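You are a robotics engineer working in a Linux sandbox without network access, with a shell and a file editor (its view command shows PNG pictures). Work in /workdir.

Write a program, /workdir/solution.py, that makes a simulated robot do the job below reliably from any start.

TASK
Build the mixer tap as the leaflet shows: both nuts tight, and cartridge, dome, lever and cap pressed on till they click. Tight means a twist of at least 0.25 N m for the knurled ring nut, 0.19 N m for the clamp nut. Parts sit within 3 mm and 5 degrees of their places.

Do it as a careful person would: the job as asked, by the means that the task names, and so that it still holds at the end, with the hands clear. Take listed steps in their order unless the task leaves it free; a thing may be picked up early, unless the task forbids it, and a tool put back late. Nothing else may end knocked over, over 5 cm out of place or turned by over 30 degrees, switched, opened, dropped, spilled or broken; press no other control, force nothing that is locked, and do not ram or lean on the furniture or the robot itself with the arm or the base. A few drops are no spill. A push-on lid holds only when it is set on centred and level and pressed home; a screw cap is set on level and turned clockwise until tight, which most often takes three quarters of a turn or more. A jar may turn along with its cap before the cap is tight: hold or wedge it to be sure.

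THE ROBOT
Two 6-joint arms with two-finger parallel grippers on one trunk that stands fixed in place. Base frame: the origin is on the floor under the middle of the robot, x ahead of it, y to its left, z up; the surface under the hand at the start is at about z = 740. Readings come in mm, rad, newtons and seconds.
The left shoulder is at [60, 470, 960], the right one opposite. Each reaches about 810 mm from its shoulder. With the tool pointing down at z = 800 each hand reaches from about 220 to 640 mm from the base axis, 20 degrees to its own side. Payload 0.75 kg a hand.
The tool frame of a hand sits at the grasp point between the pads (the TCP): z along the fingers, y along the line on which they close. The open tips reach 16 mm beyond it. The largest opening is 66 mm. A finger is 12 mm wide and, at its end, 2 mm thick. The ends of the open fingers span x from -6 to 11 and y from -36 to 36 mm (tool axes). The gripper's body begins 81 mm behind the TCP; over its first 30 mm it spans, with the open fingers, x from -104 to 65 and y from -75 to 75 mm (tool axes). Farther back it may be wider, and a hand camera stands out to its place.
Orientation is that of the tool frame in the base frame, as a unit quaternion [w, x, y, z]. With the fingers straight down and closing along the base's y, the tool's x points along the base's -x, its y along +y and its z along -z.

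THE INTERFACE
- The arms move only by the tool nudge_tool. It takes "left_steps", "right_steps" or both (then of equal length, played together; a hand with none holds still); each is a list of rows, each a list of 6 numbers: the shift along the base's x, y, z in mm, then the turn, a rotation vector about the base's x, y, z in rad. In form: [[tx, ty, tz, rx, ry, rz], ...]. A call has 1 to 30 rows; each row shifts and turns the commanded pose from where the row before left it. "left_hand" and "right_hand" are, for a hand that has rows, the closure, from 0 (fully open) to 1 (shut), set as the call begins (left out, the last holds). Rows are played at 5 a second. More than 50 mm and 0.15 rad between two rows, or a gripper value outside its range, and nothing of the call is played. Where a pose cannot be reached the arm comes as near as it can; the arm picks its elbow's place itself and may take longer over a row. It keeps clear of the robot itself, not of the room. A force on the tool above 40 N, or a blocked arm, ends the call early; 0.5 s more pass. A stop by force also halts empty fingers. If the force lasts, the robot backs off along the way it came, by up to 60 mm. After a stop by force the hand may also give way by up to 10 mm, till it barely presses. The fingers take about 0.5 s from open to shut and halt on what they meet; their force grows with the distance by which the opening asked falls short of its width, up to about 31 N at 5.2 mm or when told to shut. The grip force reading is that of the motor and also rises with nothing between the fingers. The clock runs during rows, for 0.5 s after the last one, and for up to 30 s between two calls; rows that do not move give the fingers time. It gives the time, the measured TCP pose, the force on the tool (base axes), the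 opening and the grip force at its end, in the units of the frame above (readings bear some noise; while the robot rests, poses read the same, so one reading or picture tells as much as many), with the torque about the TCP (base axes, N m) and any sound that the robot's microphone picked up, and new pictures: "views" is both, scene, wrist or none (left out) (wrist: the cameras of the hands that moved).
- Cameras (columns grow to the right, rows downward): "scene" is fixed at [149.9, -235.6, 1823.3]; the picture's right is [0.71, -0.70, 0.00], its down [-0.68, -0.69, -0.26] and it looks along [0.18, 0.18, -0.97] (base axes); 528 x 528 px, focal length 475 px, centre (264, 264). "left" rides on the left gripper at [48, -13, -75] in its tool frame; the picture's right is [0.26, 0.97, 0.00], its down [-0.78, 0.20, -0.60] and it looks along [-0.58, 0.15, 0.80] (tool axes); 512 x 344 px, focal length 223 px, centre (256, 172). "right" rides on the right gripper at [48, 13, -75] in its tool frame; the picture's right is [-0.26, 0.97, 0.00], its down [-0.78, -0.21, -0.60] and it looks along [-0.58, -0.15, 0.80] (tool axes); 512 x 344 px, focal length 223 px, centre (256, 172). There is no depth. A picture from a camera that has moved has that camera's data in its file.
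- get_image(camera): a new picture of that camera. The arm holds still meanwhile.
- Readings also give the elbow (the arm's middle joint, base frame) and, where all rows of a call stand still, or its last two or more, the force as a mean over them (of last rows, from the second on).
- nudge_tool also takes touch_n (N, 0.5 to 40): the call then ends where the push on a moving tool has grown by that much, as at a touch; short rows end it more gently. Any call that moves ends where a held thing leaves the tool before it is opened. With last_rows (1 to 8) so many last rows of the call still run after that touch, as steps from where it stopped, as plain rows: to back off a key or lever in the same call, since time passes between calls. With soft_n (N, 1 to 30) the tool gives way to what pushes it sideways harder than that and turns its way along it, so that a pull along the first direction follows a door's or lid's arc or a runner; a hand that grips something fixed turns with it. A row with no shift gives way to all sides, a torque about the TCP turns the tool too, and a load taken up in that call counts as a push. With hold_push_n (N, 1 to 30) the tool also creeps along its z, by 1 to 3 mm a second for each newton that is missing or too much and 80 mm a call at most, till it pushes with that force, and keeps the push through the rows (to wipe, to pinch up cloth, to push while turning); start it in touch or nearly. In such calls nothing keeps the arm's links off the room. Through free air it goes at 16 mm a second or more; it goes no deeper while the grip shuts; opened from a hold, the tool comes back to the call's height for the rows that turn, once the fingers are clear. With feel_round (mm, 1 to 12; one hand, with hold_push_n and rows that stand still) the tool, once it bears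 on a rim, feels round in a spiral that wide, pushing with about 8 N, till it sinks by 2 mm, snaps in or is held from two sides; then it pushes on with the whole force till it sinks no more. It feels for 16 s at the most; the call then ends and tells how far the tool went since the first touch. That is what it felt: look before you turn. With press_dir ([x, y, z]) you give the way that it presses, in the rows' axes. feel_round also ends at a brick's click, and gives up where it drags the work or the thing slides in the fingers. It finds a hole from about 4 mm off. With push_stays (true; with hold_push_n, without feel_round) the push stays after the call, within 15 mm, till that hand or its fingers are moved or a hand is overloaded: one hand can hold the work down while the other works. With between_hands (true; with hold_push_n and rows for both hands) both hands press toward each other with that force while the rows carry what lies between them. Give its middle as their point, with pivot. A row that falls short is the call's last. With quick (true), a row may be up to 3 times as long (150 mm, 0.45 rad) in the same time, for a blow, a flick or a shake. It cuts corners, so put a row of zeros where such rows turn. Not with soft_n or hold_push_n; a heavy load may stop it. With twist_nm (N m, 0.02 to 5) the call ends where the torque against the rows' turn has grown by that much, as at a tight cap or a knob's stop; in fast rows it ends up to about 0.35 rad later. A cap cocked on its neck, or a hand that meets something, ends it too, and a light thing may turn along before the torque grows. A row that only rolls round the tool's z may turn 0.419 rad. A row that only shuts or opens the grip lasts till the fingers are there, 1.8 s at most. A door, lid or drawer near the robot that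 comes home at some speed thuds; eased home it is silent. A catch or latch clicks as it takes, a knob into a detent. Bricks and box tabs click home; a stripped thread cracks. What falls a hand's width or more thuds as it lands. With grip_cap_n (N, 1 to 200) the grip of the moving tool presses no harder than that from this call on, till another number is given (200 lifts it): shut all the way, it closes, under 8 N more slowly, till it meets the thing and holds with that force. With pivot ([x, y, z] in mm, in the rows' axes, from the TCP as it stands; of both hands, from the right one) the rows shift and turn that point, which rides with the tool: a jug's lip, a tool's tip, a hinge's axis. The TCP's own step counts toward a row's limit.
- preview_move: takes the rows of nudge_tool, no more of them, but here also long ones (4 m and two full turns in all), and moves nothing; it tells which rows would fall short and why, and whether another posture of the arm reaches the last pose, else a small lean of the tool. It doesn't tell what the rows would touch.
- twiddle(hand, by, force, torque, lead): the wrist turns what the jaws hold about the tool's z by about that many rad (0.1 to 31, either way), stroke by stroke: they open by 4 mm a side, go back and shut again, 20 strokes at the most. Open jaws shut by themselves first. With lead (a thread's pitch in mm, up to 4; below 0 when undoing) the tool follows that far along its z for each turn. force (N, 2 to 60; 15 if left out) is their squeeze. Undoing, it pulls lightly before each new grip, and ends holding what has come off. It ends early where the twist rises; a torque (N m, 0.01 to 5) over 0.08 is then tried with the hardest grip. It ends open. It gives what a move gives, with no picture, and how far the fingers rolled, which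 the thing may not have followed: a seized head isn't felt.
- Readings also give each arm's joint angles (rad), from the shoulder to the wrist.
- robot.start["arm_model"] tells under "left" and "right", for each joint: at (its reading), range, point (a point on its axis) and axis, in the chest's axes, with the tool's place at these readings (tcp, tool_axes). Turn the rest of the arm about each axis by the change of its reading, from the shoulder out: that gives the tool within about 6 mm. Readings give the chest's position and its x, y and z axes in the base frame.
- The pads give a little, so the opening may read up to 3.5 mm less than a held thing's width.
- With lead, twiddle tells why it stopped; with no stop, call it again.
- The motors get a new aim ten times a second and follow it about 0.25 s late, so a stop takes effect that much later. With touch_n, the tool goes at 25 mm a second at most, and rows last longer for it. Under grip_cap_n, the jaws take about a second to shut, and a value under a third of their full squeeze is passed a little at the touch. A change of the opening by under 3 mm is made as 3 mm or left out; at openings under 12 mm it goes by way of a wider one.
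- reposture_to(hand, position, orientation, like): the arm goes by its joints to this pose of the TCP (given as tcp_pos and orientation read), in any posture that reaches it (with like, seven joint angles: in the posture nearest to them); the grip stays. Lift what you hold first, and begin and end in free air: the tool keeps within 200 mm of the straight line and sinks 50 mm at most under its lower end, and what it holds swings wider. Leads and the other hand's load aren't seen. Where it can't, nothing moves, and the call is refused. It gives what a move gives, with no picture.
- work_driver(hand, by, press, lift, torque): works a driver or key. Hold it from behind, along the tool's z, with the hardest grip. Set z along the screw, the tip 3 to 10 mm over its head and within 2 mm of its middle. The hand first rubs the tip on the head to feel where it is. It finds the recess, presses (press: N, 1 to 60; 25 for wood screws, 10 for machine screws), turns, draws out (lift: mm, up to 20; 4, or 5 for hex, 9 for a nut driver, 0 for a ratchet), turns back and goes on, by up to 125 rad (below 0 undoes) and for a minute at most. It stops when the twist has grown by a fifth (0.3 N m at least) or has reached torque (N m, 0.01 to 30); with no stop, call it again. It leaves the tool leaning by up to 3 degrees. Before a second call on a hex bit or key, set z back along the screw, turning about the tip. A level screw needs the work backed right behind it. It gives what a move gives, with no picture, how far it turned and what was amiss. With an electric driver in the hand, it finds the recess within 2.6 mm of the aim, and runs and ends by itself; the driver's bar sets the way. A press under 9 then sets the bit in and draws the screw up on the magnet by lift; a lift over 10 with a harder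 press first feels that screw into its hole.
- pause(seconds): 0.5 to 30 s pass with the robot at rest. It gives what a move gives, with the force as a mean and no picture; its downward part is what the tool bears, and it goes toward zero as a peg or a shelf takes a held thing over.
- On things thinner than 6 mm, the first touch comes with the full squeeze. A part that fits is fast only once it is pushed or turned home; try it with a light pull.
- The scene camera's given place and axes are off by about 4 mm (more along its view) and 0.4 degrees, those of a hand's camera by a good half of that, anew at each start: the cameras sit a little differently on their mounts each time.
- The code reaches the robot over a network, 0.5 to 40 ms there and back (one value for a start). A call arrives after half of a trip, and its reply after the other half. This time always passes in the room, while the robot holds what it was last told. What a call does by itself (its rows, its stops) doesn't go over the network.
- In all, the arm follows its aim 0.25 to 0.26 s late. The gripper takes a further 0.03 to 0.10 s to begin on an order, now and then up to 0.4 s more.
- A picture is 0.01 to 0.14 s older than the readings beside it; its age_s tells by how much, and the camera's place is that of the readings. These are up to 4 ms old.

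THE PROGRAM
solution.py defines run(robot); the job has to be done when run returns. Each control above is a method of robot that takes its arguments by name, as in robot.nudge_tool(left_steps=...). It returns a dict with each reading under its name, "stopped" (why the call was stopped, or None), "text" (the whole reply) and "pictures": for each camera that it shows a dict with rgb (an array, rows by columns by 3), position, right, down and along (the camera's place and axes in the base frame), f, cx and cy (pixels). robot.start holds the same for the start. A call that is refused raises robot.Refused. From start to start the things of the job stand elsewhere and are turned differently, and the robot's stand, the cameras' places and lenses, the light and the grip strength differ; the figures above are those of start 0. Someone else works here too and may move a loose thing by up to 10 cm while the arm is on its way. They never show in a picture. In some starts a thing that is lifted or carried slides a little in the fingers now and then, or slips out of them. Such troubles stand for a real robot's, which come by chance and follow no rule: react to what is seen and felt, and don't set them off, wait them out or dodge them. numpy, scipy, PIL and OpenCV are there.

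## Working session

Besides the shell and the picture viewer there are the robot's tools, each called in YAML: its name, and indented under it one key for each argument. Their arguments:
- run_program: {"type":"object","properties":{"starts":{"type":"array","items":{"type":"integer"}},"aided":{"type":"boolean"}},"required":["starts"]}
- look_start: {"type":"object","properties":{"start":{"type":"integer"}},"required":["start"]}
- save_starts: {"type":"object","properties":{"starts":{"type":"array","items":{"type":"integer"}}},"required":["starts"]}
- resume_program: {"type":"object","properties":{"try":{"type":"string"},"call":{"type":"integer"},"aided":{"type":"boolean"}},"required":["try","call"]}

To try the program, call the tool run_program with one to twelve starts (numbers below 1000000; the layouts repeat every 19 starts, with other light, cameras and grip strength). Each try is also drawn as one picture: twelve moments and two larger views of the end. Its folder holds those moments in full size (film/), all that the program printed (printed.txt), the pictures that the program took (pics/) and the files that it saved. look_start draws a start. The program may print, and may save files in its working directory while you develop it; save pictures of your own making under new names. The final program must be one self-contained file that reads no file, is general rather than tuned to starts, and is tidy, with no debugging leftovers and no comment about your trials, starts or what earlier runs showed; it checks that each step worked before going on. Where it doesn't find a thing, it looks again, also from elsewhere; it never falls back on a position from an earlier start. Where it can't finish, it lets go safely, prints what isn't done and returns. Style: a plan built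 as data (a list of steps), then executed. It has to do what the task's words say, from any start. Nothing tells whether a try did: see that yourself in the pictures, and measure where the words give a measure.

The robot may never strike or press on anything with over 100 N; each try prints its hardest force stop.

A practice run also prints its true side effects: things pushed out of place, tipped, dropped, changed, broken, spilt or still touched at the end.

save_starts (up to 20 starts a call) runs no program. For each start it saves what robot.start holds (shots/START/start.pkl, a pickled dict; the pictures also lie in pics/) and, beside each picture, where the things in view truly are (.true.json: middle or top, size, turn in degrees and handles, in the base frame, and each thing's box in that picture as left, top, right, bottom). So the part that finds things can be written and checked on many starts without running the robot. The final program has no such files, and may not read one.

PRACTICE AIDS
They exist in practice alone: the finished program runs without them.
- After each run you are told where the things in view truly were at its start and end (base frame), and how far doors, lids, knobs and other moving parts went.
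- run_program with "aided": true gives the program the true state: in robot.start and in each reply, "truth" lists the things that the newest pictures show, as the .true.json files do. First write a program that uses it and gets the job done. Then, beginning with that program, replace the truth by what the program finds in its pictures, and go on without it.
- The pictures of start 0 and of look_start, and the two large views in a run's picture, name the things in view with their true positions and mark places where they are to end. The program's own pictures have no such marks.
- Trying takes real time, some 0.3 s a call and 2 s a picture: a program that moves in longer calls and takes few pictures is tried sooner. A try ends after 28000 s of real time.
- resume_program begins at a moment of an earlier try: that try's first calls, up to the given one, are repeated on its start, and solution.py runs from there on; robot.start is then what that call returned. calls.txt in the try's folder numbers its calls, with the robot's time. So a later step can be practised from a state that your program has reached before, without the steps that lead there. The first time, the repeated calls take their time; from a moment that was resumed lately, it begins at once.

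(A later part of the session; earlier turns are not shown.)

```bash
cd /workdir; wc -l src/*.py; cat src/a_base.py
```

```text
    94 src/a_base.py
   191 src/b_shapes.py
    66 src/c_models.py
   119 src/d_vision.py
    91 src/e_kin.py
    95 src/f_fit.py
   237 src/g_arm.py
    88 src/h_space.py
   270 src/i_find.py
   123 src/j_grasp.py
   339 src/k_bench.py
   565 src/l_build.py
  2278 total
import functools
import itertools
import math
from dataclasses import dataclass

import cv2
import numpy as np
from scipy.spatial.transform import Rotation

X, Y, Z = np.eye(3)
DOWN = np.diag([-1.0, 1.0, -1.0])   # fingers straight down, closing along the base's y
HANDS = ("left", "right")


class Trouble(Exception):
    """A step did not work out."""


# ---------------------------------------------------------------- geometry

def turn(vector):
    return cv2.Rodrigues(np.asarray(vector, float))[0]


def turn_of(matrix):
    return Rotation.from_matrix(matrix).as_rotvec()


def about(axis, degrees):
    return turn(unit(axis) * math.radians(degrees))


def unit(v):
    v = np.asarray(v, float)
    return v / (np.linalg.norm(v, axis=-1, keepdims=True) + 1e-12)


def norm(v):
    return np.linalg.norm(v, axis=-1)


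def angle(a, b):
    return math.degrees(math.acos(np.clip(unit(a) @ unit(b), -1, 1)))


def bearing(v):
    return math.degrees(math.atan2(v[1], v[0]))


def wrap(degrees):
    return (degrees + 180) % 360 - 180


def swing(a, b):
    """The least rotation that takes direction a to direction b."""
    axis = np.cross(a, b)
    if norm(axis) < 1e-9:
        axis = np.cross(a, X if abs(unit(a)[0]) < 0.9 else Y)
    return about(axis, angle(a, b))


class Pose:
    """A place p (mm) and axes R; poses compose with @, and calling one maps points."""

    def __init__(self, p=(0, 0, 0), R=np.eye(3)):
        self.p, self.R = np.array(p, float), np.array(R, float)

    def __call__(self, points):
        return np.asarray(points, float) @ self.R.T + self.p

    def __matmul__(self, other):
        return Pose(self(other.p), self.R @ other.R)

    @property
    def inv(self):
        return Pose(-self.p @ self.R, self.R.T)

    @property
    def z(self):
        return self.R[:, 2]

    def shifted(self, shift):
        return Pose(self.p + shift, self.R)

    def turned(self, rotation, pivot=None):
        pivot = self.p if pivot is None else np.asarray(pivot, float)
        return Pose(rotation @ (self.p - pivot) + pivot, rotation @ self.R)

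    def toward(self, other, share):
        return Pose(self.p + (other.p - self.p) * share, turn(turn_of(other.R @ self.R.T) * share) @ self.R)

    def gap(self, other):
        """Distance (mm) and angle (degrees) to another pose."""
        return norm(other.p - self.p), math.degrees(norm(turn_of(other.R @ self.R.T)))
```

```bash
cd /workdir; cat src/g_arm.py
```

```text
# ---------------------------------------------------------------- the arms

class Play:
    """By how much each joint's command must lead it: for its sag, and for its play either way. Learnt on the way.

    The state: the commanded pose's unknown offset (shift in the base frame, turn in the tool frame),
    and for each joint the sag per mm of lever, a passing bias, and half the play.
    """

    WIDTH = np.radians([0.12, 0.62, 0.38, 0.14, 0.17, 0.15])
    SAG = np.radians([0, 3.0, 1.3, 1.5, 1.3, 0]) / 1000
    STIFFNESS = np.array([350, 320, 450, 60, 80, 7]) * 1000.0     # N mm per rad
    BIAS, SLIP = math.radians(0.16), math.radians(0.13)

    def __init__(self, linkage):
        self.linkage = linkage
        self.state = np.r_[np.zeros(6), self.SAG, np.zeros(6), self.WIDTH]
        self.doubt = np.diag(np.r_[np.zeros(6), self.SAG * 0.2, np.full(6, self.BIAS), self.WIDTH * 0.2] ** 2)

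    @property
    def width(self):
        return self.state[18:]

    def terms(self, q, side):
        """The leads as a linear function of the state, and the tool's motion (turn in its own frame) per joint."""
        axes, points, tool = self.linkage.chain(q)
        motion = np.c_[np.cross(axes, tool.p - points), axes @ tool.R].T
        weight = np.array([tool.p, 0.35 * points[2] + 0.65 * points[4], points[4], tool.p, tool.p, tool.p])
        levers = (axes * np.cross(weight - points, Z)).sum(1)
        return np.c_[-np.linalg.inv(motion), np.diag(levers), np.eye(6), np.diag(side * np.ones(6))], motion

    def lead(self, q, side=0):
        return self.terms(q, side)[0] @ self.state

    def restart(self, q):
        """Returns the command that holds the arm where it stands, of which little is known."""
        self.state[:6], self.doubt[:6], self.doubt[:, :6] = 0, 0, 0
        spread = self.terms(q, 0)[1] * (self.WIDTH + np.radians([0.1, 0, 0, 0.1, 0.1, 1]))
        self.doubt[:6, :6] = spread @ spread.T
        return q + self.lead(q)

    def explains(self, q, lead):
        """Whether a lead is about what sag and play allow. If not, the robot has changed the command by itself."""
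        beyond = lead - self.lead(q)
        return norm(self.linkage.jacobian(q)[:3] @ (beyond - np.clip(beyond, -self.width, self.width))) < 13

    def learn(self, q, lead, way, went, travel):
        keep = np.ones(24)
        keep[12:18] = math.exp(-4 * travel - 0.02)
        self.state, self.doubt = self.state * keep, self.doubt * np.outer(keep, keep) + np.diag(1 - keep ** 2) * self.BIAS ** 2
        side = np.where(went, way, np.sign(lead - self.lead(q)))
        slopes = self.terms(q, side)[0]
        for joint, slope in enumerate(slopes):
            surprise, spread = lead[joint] - slope @ self.state, self.doubt @ slope
            if went[joint] or surprise * side[joint] > 0:
                gain = spread / (slope @ spread + self.SLIP ** 2)
                self.state, self.doubt = self.state + gain * surprise, self.doubt - np.outer(gain, spread)
        self.state[18:] = np.clip(self.width, self.WIDTH * 0.4, self.WIDTH * 1.7)


class Arm:
    """One arm. Poses are true poses of its TCP, angles are readings. Its commands are made joint by joint."""

    NOTCH = math.radians(0.088)     # the finest step of a joint's command

    def __init__(self, robot, hand):
        self.robot, self.hand, self.fellow = robot, hand, None
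        self.linkage = Linkage(robot.start["arm_model"][hand], np.array(robot.start["chest position"]))
        self.calibration, self.play = Calibration(self.linkage), Play(self.linkage)
        self.load = None
        self.clicked, self.gains = False, 1
        self.note(robot.start)
        self.lose_command()

    def note(self, reply):
        w, x, y, z = reply[self.hand + "_orientation"]
        self.read = Pose(reply[self.hand + "_tcp_pos"], Rotation.from_quat([x, y, z, w]).as_matrix())
        self.q = self.linkage.solve(self.read)
        self.opening, self.reply = reply[self.hand + "_gripper_width"], reply
        self.force, self.torque = np.array(reply[self.hand + "_wrist_force"]), np.array(reply[self.hand + "_torque"])

    def lose_command(self):
        """After a control has moved the command by itself, takes it to be where the arm stands."""
        self.command = self.play.restart(self.q)

    @property
    def pose(self):
        return self.calibration.true(self.read)

    def reaches(self, pose, spare=8.0):
        q, margin = self.calibration.angles(pose), 0.06 + 0.005 * spare
        inside = np.all((q > self.linkage.limits[0] + margin) & (q < self.linkage.limits[1] - margin)) and q[4] > 0.3
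        return inside and self.spare(pose) > spare

    def spare(self, pose):
        return self.linkage.stretch(pose.shifted(-self.calibration.values[6:9])) - 3

    def drawn_in(self, pose, spare=10.0):
        """A pose, shifted level toward the shoulder if it is beyond reach."""
        for _ in range(3):
            if (lack := spare - self.spare(pose)) > 0:
                pose = pose.shifted(unit((self.linkage.shoulder - pose.p + self.linkage.hand * pose.z) * [1, 1, 0]) * lack)
        return pose

    def angles(self, pose):
        """The angles for a pose, or for a near one if it is beyond the arm."""
        return np.clip(self.calibration.angles(self.drawn_in(pose, 0)), *self.linkage.limits + [[0.03], [-0.03]])

    def azimuth(self, point):
        return bearing(point - self.linkage.shoulder)

    def call(self, control, **arguments):
        try:
            reply = getattr(self.robot, control)(**arguments)
        except self.robot.Refused as refusal:
            raise Trouble(f"a move of the {self.hand} arm was refused: {refusal}") from refusal
        for arm in (self, self.fellow):
            arm.note(reply)
        self.clicked |= any(text.startswith("heard") and ("snap" in text or "click" in text) for text in reply["text"].splitlines())
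        return reply

    def send(self, commands, closure=None, **options):
        """Plays joint commands, one a row. Returns why they were cut short, or None."""
        rows, last = [], self.linkage.chain(self.command)[2]
        for command in commands:
            pose = self.linkage.chain(command)[2]
            row = offset(pose, last)
            parts = int(max(norm(row[:3]) / 49, norm(row[3:]) / 0.148)) + 1
            rows, last = rows + [(row / parts).tolist()] * parts, pose
        if closure is not None:
            options[self.hand + "_hand"] = closure
        for first in range(0, len(rows), 30):
            stopped = self.call("nudge_tool", **{self.hand + "_steps": rows[first:first + 30]}, **options)["stopped"]
            if stopped:
                self.lose_command()
                return stopped
        self.command = commands[-1]
        return None

    def follow(self, path, free=True, **options):
        """Takes the joints along a path of angles. In free air, learns from it where their play lies."""
        start, last, since, way, commands = self.q, self.q, self.q, np.zeros(6), []
        side = (self.command - self.q - self.play.lead(self.q)) / self.play.width
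        for q in path:
            moves = abs(q - last) > self.NOTCH * 0.8
            since = np.where(moves & (np.sign(q - last) != way), last, since)
            way, last = np.where(moves, np.sign(q - last), way), np.where(moves, q, last)
            side = np.where(moves, way, side)
            commands.append(last + self.play.lead(last, side))
        stopped = self.send(commands + commands[-1:], **options)
        if free and not stopped:
            if self.play.explains(self.q, self.command - self.q):
                went = way * (self.q - since) > self.NOTCH
                self.play.learn(self.q, self.command - self.q, way, went, norm((self.q - start)[:5]))
            else:
                NOTE("   jump", np.degrees(self.command - self.q - self.play.lead(self.q)), self.force)
                self.lose_command()
        return stopped

    def bearing_on(self, goal, force, tip=(0, 0, 0)):
        """The command with which the tool, held at a pose, bears on its point `tip` with a force."""
        q = self.angles(goal)
        yields = self.slopes(tip)[:3].T @ force / Play.STIFFNESS
        return q + yields + self.play.lead(q, np.sign(yields) * [0, 1, 0, 0, 0, 0])

    def line(self, goal, pace, start=None):
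        """The angles along a straight way to a pose, with rows of at most `pace` mm."""
        start = self.pose if start is None else start
        distance, degrees = start.gap(goal)
        count = int(max(distance, degrees * 4) / pace) + 1
        return [self.angles(start.toward(goal, (k + 1) / count)) for k in range(count)]

    def sweep(self, goal, start=None):
        """The angles along a way to a pose on which each joint turns evenly."""
        start, end = self.q if start is None else start, self.angles(goal)
        count = int(np.max(abs(end - start) / [0.07, 0.08, 0.08, 0.12, 0.12, 0.13])) + 2
        return list(np.linspace(start, end, count + 1)[1:])

    def slopes(self, tip):
        """How a point of the tool shifts, and the tool turns, with each joint."""
        slopes = self.linkage.jacobian(self.q + self.calibration.values[:6])
        slopes[:3] += np.cross(slopes[3:].T, self.pose.R @ tip).T
        return slopes

    def settle(self, goal, within=0.7, tip=(0, 0, 0), tries=6, height=0.5):
        """Corrects the pose, by the joints that do it best, till the tool's point `tip` is in place."""
        goal, weights = self.drawn_in(goal, 0), np.r_[1, 1, height, 40, 40, 20]
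        for _ in range(tries):
            pose = self.pose
            miss = np.r_[goal(tip) - pose(tip), turn_of(goal.R @ pose.R.T)] * weights
            if norm(miss[:3]) < within and norm(miss[3:]) < within * 1.2 or self.force[2] > 11:
                break
            slopes, options = self.slopes(tip) * weights[:, None], []
            for used in itertools.product((0, 1), repeat=6):
                step = np.linalg.lstsq(slopes * used, miss, rcond=None)[0]
                options.append((norm(slopes @ step - miss) ** 2 + ((slopes * used * Play.SLIP) ** 2).sum(), step))
            step = min(options[1:], key=lambda option: option[0])[1]
            self.follow([self.q + step / max(1, abs(step).max() / 0.05)])

    def check_place(self, goal, within):
        if norm(self.pose(Z * TIP) - goal(Z * TIP)) > within:
            raise Trouble(f"the {self.hand} hand does not get to its place")

    def go(self, path):
        if self.follow(path):
            raise Trouble(f"the {self.hand} arm was stopped: {self.reply['stopped']}")

    def move(self, goal, pace=25.0):
        self.go(self.line(goal, pace))

    def relax(self):
        """Takes off any push."""
        self.send([self.q + self.play.lead(self.q)] * 2)

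    def wiggle(self, first, last, tip=(0, 0, 0)):
        """Leads the tool's tip twice round, by the wrist alone, on a radius that goes from first to last (mm)."""
        wrist = np.linalg.pinv(self.slopes(tip)[[0, 1, 5], 3:])
        turns = np.arange(1, 15) * (2 * np.pi / 7.4) + np.random.uniform(0, 2 * np.pi)
        circle = np.linspace(first, last, len(turns))[:, None] * np.c_[np.cos(turns), np.sin(turns), 0 * turns]
        return self.send([self.command + np.r_[0, 0, 0, wrist @ shift] for shift in circle] + [self.command] * 2)

    def open(self, opening):
        if abs(self.opening - opening) > 1.5:
            self.send([self.command] * 3, 1 - opening / 66)

    def shut(self):
        self.send([self.command] * 5, 1.0)

    def look(self):
        self.send([self.command], views="wrist")
        picture = Picture(self.reply["pictures"][self.hand], self.gains)
        picture.read, picture.angles = self.read, self.q
        self.calibration.place(picture)
        picture.mask_fingers(picture.tool, self.opening)
        return picture
```

```bash
cd /workdir; cat src/k_bench.py
```

```text
# ---------------------------------------------------------------- the bench: what is where, and moving over it

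# Views of the whole workplace by the left arm (the right arm's are mirrored): aim on the board, bearing, lean.
SURVEY = ((0, 170, 0, -10), (130, 190, 35, 0), (0, 320, 40, -10), (-30, 290, 90, -10), (120, 250, -10, 0), (-130, 290, 0, -25),
          (0, 200, -90, -10), (-120, 90, -60, -20), (-170, 0, -85, -10), (25, 0, -45, 0), (-60, -100, -70, 10))


@dataclass(eq=False)
class Load:
    thing: Thing
    grasp: Grasp
    pose: Pose      # of the part, in the tool frame


class Bench:
    def __init__(self, robot):
        self.robot = robot
        self.arms = [Arm(robot, hand) for hand in HANDS]
        self.arms[0].fellow, self.arms[1].fellow = self.arms[::-1]
        self.board = self.body = None       # the body's shape grows with each part that is fitted
        self.loose, self.last_seen = [], {}

    @property
    def known(self):
        return [self.board, self.body] + self.loose

    @property
    def ground(self):
        return self.bare.plus([Thing("body", SHAPES["body"], self.body.pose)])

    def relief(self, without=None, margin=4):
        return self.fixed.plus([thing for thing in self.known[1:] if thing is not without], margin)

    # ---- moving

    def park(self, arm):
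        rest = Pose([250, math.copysign(450, arm.linkage.shoulder[1]), 1050], DOWN)
        if arm.pose.gap(rest)[0] > 40:
            if self.board is None:
                arm.go(arm.sweep(rest))
            else:
                self.travel(arm, rest, park=False)

    @staticmethod
    def bulk(arm):
        """Points on the gripper and on what it holds, in the tool frame."""
        points = gripper(round(arm.opening))[0][::2]
        return np.r_[points, arm.load.pose(arm.load.thing.shape.surface(8))] if arm.load else points

    def travel(self, arm, goal, park=True):
        """Takes the tool to a pose in the open, by the lowest way that clears everything."""
        if park:
            self.park(arm.fellow)
        start, points, relief = arm.pose, self.bulk(arm), self.relief(arm.load and arm.load.thing, 14)
        for height in min(start.p[2], goal.p[2]) + np.arange(0, 331, 11):
            ends = [arm.drawn_in(pose.shifted(Z * max(0, height - pose.p[2]))) for pose in (start, goal)]
            path = arm.sweep(ends[1], arm.angles(ends[0]))
            on_the_way = (arm.calibration.true(arm.linkage.chain(q)[2]) for q in steps(arm.angles(ends[0]), path[-1], 0.04))
            if all(relief.lift(pose(points)) < -14 for pose in on_the_way):
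                break
        up, down = (arm.line(b, 22, a) * int(a.gap(b)[0] > 3) for a, b in ((start, ends[0]), (ends[1], goal)))
        arm.go(up + up[-1:] + path + path[-1:] + down)

    # ---- looking

    def view(self, arm, aim, yaw, lean=-10, height=260):
        """A picture of a place, from above. Returns none if the arm cannot get there."""
        relief = self.relief(arm.load and arm.load.thing, 20)
        for lean, lift in itertools.product(range(lean, 45, 5), (0, 40, 80)):
            R = facing(yaw, lean)
            ray = R @ about(Y, -20) @ Z
            tool = Pose(aim + ray * (height + lift) / ray[2] - R @ [48, 0, -75], R)
            if arm.reaches(tool, 15) and relief.lift(tool(self.bulk(arm))) < -22:
                self.travel(arm, tool)
                return [arm.look()]
        return []

    def look_over(self, arm):
        side = np.sign(arm.linkage.shoulder[1])
        return sum((self.view(arm, self.board.pose([x, y * side, 0]), yaw * side, lean) for x, y, yaw, lean in SURVEY), [])

    def nearest(self, place):
        """The arm that is busy with a part, or else the one that is nearer to a place."""
        return min(self.arms, key=lambda arm: (arm.load is None, norm(place - arm.linkage.shoulder)))

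    def look_round(self, place, views=((-50, -10), (0, 5), (50, -10), (0, -20))):
        arm, aim = self.nearest(place), np.r_[place[:2], BOARD_Z]
        return sum((self.view(arm, aim, arm.azimuth(aim) + turn_by, lean) for turn_by, lean in views), [])

    def find_board(self):
        """Finds the board from the scene camera. Till more is known, keeps well clear of all on it and behind it."""
        for arm in self.arms:
            self.park(arm)
        board = Thing("board", BOARD, Pose([430, 0, BOARD_Z]))
        scene = Picture(self.robot.get_image(camera="scene")["pictures"]["scene"])
        if seek(board, [scene], grid(steps(-200, 200, 8), steps(-280, 280, 10), [0]), range(-30, 31, 3), 2.0) < 0.3:
            raise Trouble("the board is not in sight")
        self.board, self.body = board, Thing("body", SHAPES["body"], board.pose @ Pose([25, 0, 0]))
        self.bare = bare_ground(board.pose)
        behind = board.pose.inv(self.bare.places)[..., 0] - 135
        self.fixed = Relief(board.pose, np.float32(np.clip(TABLE_Z + behind * LEAFLET_SLOPE, 885, 1020)))

    def survey(self, names):
        """Looks over everything with both hands' cameras, calibrates the arms on the board, and finds the parts."""
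        pictures = []
        for arm in self.arms:
            views, things = self.look_over(arm), [self.board, self.body]
            rough_calibration(arm.calibration, views, things)
            calibrate(arm.calibration, views, things, [], (16, 12, 8, 6))
            share = calibrate(arm.calibration, views, things[:1], things[1:], (4, 3, 2, 2))
            NOTE("calibrated", arm.hand, len(views), share, np.degrees(arm.calibration.values[:6]), arm.calibration.values[6:9], self.body.pose.p)
            if share < 0.45:
                arm.calibration.values[:] = 0
                raise Trouble(f"the {arm.hand} camera's pictures do not fit the board")
            arm.gains = white_balance(views, self.board)
            for picture in views:
                picture.balance(arm.gains)
                picture.mask_fingers(picture.tool, arm.opening)
            pictures += views
        haze = Haze(pictures, self.ground)
        leaflet, table = find_leaflet(haze), find_table(haze)
        aside = abs(self.board.pose.inv(self.bare.places)[..., 1])
        self.table = table * (widened(leaflet, 3) < TABLE_Z + 1) * (aside < 430)
        self.loose = find_parts(names, pictures, haze, self.table * (haze.ground.heights < 800), self.known[:2])
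        parts = Relief(self.board.pose).plus(self.loose, 14).heights > TABLE_Z
        clutter = (haze.shares[BARE, :6].max(0) < 0.3) & ~parts & (widened(self.bare.heights, 8) < BOARD_Z)
        clutter = widened(widened(clutter * np.uint8(table | (aside > 380)), -4), 8) * 21 + (1 - table) * 2 + 60 * (aside > HIGH[1] - 4)
        trunk = TRUNK_Z * (self.bare.places[..., 0] < TRUNK_X + max(arm.calibration.values[6] for arm in self.arms))
        self.fixed = Relief(self.board.pose, np.float32(np.max([self.bare.heights, widened(leaflet, 6), TABLE_Z + clutter, trunk], axis=0)))
        NOTE("found", survey=(self, pictures, haze))

    def lose(self, thing, place):
        self.loose.remove(thing)
        self.last_seen[thing.name] = place

    def search(self, name):
        """Looks for a part again: about the place where it was, then everywhere."""
        near = self.last_seen.pop(name, None)
        for everywhere in (False, True)[near is None:]:
            pictures = sum((self.look_over(arm) for arm in self.arms), []) if everywhere else self.look_round(near)
            if pictures:
                haze = Haze(pictures, self.ground)
                free = self.table * (haze.ground.heights < 800)
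                if not everywhere:
                    free = free * (norm((self.bare.places - near)[..., :2]) < 190)
                found = find_parts([name], pictures, haze, free, self.known)
                self.loose += found
                NOTE("searched", name, everywhere, [(t.centre, angle(t.pose.z, Z)) for t in found], survey=(self, pictures, haze))
                if found:
                    return found[0]
        raise Trouble(f"the {name} is not in sight")

    def see_again(self, thing, picture):
        """Corrects a loose part's pose from a close picture. Returns whether it is still about there."""
        seen = Thing(thing.name, thing.shape, thing.pose)
        spread = (3, 3, 0.1, 0.05, 0.05, 3) if lies_flat(thing) else (2, 2, 1, 1.5, 1.5, 2)
        share = fit(seen, [picture], spread, (9, 6, 4, 3, 2), [other for other in self.known if other is not thing])
        NOTE("see", thing.name, share, seen.pose.p - thing.pose.p, np.degrees(turn_of(seen.pose.R @ thing.pose.R.T)), pic=(picture, [seen]))
        if share > 0.27:
            thing.pose = right_way_up(seen, picture) if thing.name == "cap" else seen.pose
        else:
            self.lose(thing, thing.centre)
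        return share > 0.27

    def see_body(self, pictures):
        """Corrects the tap's pose; its yaw only if the plate shows. Returns whether it is still about there."""
        seen, loads = Thing("body", self.body.shape, self.body.pose), [arm.load.thing for arm in self.arms if arm.load]
        outlines = [picture.expect(seen, loads) for picture in pictures]
        plate = sum(weights[norm((points - seen.pose.p)[:, :2]) > 50].sum() for points, *_, weights, _ in outlines)
        share = fit(seen, pictures, (4, 4, 0.01, 0.001, 0.001, 3 if plate > 30 else 0.01), (7, 4, 3, 2), loads)
        NOTE("body", share, "plate", plate, seen.pose.p - self.body.pose.p, bearing(seen.pose.R[:, 0]), pic=(pictures[0], [seen]))
        if share > 0.3:
            self.body.pose = seen.pose
        return share > 0.3

    def find_body(self):
        """Takes a good look at the tap, and seeks it round about if it has moved. Returns the pictures."""
        pictures = []
        for views in (((-40, -10), (40, -10)), ((0, -20), (-80, -10), (80, -10))):
            pictures += self.look_round(self.body.pose([-30, 0, 0]), views)
            if pictures and self.see_body(pictures):
                return pictures
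            seen = Thing("body", self.body.shape, self.body.pose)
            if pictures and seek(seen, pictures, grid(steps(-110, 110, 5), steps(-110, 110, 5), [0]), range(-44, 45, 4), 3.0) > 0.38:
                NOTE("sought body", seen.pose.p - self.body.pose.p, bearing(seen.pose.R[:, 0]), pic=(pictures[0], [seen]))
                self.body.pose = seen.pose
                return pictures
        raise Trouble("the tap is not in sight")

    @staticmethod
    def holds(arm):
        width = arm.load.grasp.pinch.width
        return abs(arm.opening - width) < min(3.5, width * 0.6)

    def see_load(self, arm, picture):
        """Checks that the part is still in the hand, and sees how it sits there."""
        load = arm.load
        if not self.holds(arm):
            raise Trouble(f"the {load.thing.name} has slipped out of the {arm.hand} hand")
        load.thing.pose = picture.tool @ load.pose
        seen = Thing(load.thing.name, load.thing.shape, load.thing.pose)
        share = fit_in_hand(seen, picture, load.grasp.pinch.aside > 0, [self.body])
        NOTE("load", seen.name, arm.opening, share, (picture.tool.inv @ seen.pose).p - load.pose.p, np.degrees(turn_of(seen.pose.R @ load.thing.pose.R.T)) @ picture.tool.R, pic=(picture, [seen]))
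        if share > 0.35:
            load.thing.pose, load.pose = seen.pose, picture.tool.inv @ seen.pose

    # ---- picking up and setting down

    @staticmethod
    def picks(arm, thing, relief, kinds, spare=8):
        """The grasps of these kinds with which an arm can take a part where it lies, each with its cost."""
        if norm(thing.centre - arm.linkage.shoulder) > 830:
            return
        for grasp in (grasp for kind in kinds for grasp in grasps(thing.name)[kind]):
            if thing.pose.R[2] @ grasp.tool.z > -0.55:
                continue
            tool, opening = thing.pose @ grasp.tool, grasp.pinch.opening
            if (arm.spare(tool) > spare and all(clears(relief, backed(tool, back), opening) for back in (0, 20, 42))
                    and clears(relief, backed(tool, 42), 66) and arm.reaches(tool, spare) and arm.reaches(backed(tool, 42), 0)):
                cramped = sum(not clears(relief, tool.shifted(5 * way), opening) for way in (X, -X, Y, -Y))
                roll, stretched = abs(math.degrees(arm.angles(tool)[5])), max(0, 18 - arm.spare(tool)) * 0.8
                yield 0.5 * slant(tool) + 40 * abs(tool.R[2, 1]) + 3 * cramped + max(0, roll - 60) / 15 + stretched, arm, grasp

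    def pick(self, arm, thing, grasp):
        """Takes a part up. Returns False, with the hand empty, if it no longer lies where it did."""
        before, opening = thing.pose, grasp.pinch.opening
        NOTE("pick", arm.hand, thing.name, grasp.kind, thing.centre, "tilt", angle(thing.pose.z, Z), "slant", slant(thing.pose @ grasp.tool))
        arm.open(66)
        self.travel(arm, backed(thing.pose @ grasp.tool, 42))
        if not self.see_again(thing, arm.look()):
            return False
        tool = thing.pose @ grasp.tool
        if thing.pose.gap(before)[0] > 7 or not arm.reaches(tool, -1):
            return False
        arm.open(opening)
        self.approach(arm, tool)
        held, touch = arm.pose.inv @ thing.pose, grasp.tool(Z * TIP)
        NOTE("at", arm.pose.p - tool.p, arm.force)
        arm.shut()
        if thing.name not in POINTED:
            held = held.turned(swing(held.R @ grasp.tool.R[:, 1], Y), held(touch))
        arm.load = Load(thing, grasp, held.shifted(-Y * held(touch)[1]))
        if not self.holds(arm):
            raise Trouble(f"the fingers closed to {arm.opening:.0f} mm on the {thing.name}")
        twin = TWINS.get(thing.name)
        if twin and abs(arm.opening - PINCHES[twin][0].width) < abs(arm.opening - grasp.pinch.width) - 0.6:
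            self.let_go(arm)
            for other in self.loose:
                other.name = TWINS.get(other.name, other.name)
                other.shape = SHAPES[other.name]
            return False
        arm.move(arm.drawn_in(arm.pose.shifted(Z * 24), min(10, arm.spare(tool))), 6)
        return True

    @staticmethod
    def approach(arm, tool):
        tip = Z * TIP
        arm.go(arm.line(backed(tool, 22), 8) + arm.line(backed(tool, 12), 5, backed(tool, 22)))
        arm.settle(backed(tool, 12), 1.0, tip, height=0.15 + slant(tool) / 60)
        arm.move(tool, 4)
        arm.settle(tool, 1.1, tip, 4, height=0.8)
        arm.check_place(tool, 5)

    def set_down(self, arm, planned, rest):
        """Puts the part in the hand down, with the tool about in its planned pose, so that it comes to lie in the pose `rest`."""
        load = arm.load
        thing, release = load.thing, planned @ load.grasp.tool.inv
        NOTE("set down", thing.name, rest.p, "tilt", angle(rest.z, Z), "slant", slant(planned))
        self.travel(arm, arm.drawn_in(planned.shifted(Z * 22)))
        self.see_load(arm, arm.look())
        tool = release @ load.pose.inv
        if not (arm.reaches(tool, 3) and clears(self.relief(thing), tool.shifted(Z * 3), load.grasp.pinch.opening)):
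            tool = planned.shifted(Z * self.ground.lift((planned @ load.pose)(thing.shape.surface(4))))
        arm.move(tool.shifted(Z * 7), 5)
        arm.settle(tool.shifted(Z * 7), 1.5, load.pose.p, 3)
        arm.follow(arm.line(tool.shifted(-Z), 2.5), free=False)
        NOTE("down", (arm.pose @ load.pose).p - release.p, arm.force)
        self.let_go(arm)
        thing.pose = rest.shifted((thing.centre - release(thing.shape.centre)) * [1, 1, 0])
        self.see_again(thing, arm.look())

    @staticmethod
    def let_go(arm, clear=None):
        """Opens the fingers without a push on the part, and draws them back, or to the pose `clear`."""
        load, arm.load = arm.load, None
        arm.relax()
        load.thing.pose = arm.pose @ load.pose
        arm.open(load.grasp.pinch.opening)
        goal = clear or arm.drawn_in(backed(arm.pose, 42))
        if arm.follow(arm.line(goal, 8)):
            arm.move(goal, 8)
        arm.open(66)

    def rests(self, name, stance, relief, room):
        """The poses in which a part could be set down with room around it."""
        rest, level = stances(name)[stance], np.maximum(widened(relief.heights, room), widened(self.bare.heights, 6))
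        level[(level > widened(self.bare.heights, -6)) | (level > BOARD_Z)] = np.nan
        places = self.bare.places[::6, ::6][np.isfinite(level[::6, ::6])]
        for yaw in range(0, 360, 360 if stance == "upright" and name not in POINTED else 15):
            turned = Pose(R=self.board.pose.R @ about(Z, yaw)) @ rest
            under = level.take(relief.cells(turned(SHAPES[name].surface(12)) + places[:, None]))
            for place in places[np.all(under == places[:, 2:], axis=1)]:
                yield turned.shifted(place)

    def ways_down(self, thing, picks, stance, relief, good, rooms=(14, 4, 0), most=2000):
        """Ways to set a part down in a stance, at a place that is `good`, after one of the picks: arm, grasp, tool, pose.

        They come cheapest first, one for each arm and kind of grasp. Of the places with room, `most` are tried.
        """
        best = {(arm, grasp.kind): (cost, grasp) for cost, arm, grasp in sorted(picks, key=lambda pick: -pick[0])}
        inside = cv2.distanceTransform(np.uint8(self.table), cv2.DIST_L2, 3) * Relief.CELL
        verdict = functools.cache(lambda rest: good(Thing(thing.name, thing.shape, rest)))
        for room in rooms:
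            ways = [(arm, variant, *best[arm, variant.kind]) for arm in self.arms for variant in set_down_grasps(thing.name, stance)
                    if (arm, variant.kind) in best]
            rests = list(self.rests(thing.name, stance, relief, room)) if ways else []
            if not rests:
                continue
            rests = [rests[k] for k in np.random.default_rng(0).permutation(len(rests))[:most]]
            origins, axes = np.array([rest.p for rest in rests]), np.array([rest.R for rest in rests])
            centres = origins + axes @ thing.shape.centre
            toll = norm(centres - thing.centre) / 60 + np.maximum(0, 55 - inside.take(relief.cells(centres))) / 4
            toll += 9 * ((norm(centres - thing.centre) < 10) & (axes[:, :, 2] @ thing.pose.z > 0.99))
            costs = np.empty((len(ways), len(rests)), np.float32)
            for row, (arm, variant, cost, _) in zip(costs, ways):
                reach = norm(origins + axes @ backed(variant.tool, arm.linkage.hand).p - arm.linkage.shoulder)
                roll = (axes @ variant.tool.R[:, 0] * unit(origins - arm.linkage.shoulder)).sum(1)
                row[:] = (cost + toll + 0.3 * slant(rests[0] @ variant.tool) + 2 * roll
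                          + np.where((reach < arm.linkage.upper + arm.linkage.fore - 20) & (reach > 220), 0, np.inf))
            for index in np.argsort(costs, None)[:min(np.isfinite(costs).sum(), 200000)].tolist():
                (arm, variant, _, grasp), rest = ways[index // len(rests)], rests[index % len(rests)]
                if (arm, grasp.kind) in best and verdict(rest):
                    tool = rest @ variant.tool
                    if all(clears(relief, pose, opening) and arm.reaches(pose)
                           for pose, opening in ((tool, min(66, grasp.pinch.opening + 6)), (backed(tool, 42), 66))):
                        del best[arm, grasp.kind]
                        yield arm, grasp, tool, rest
```

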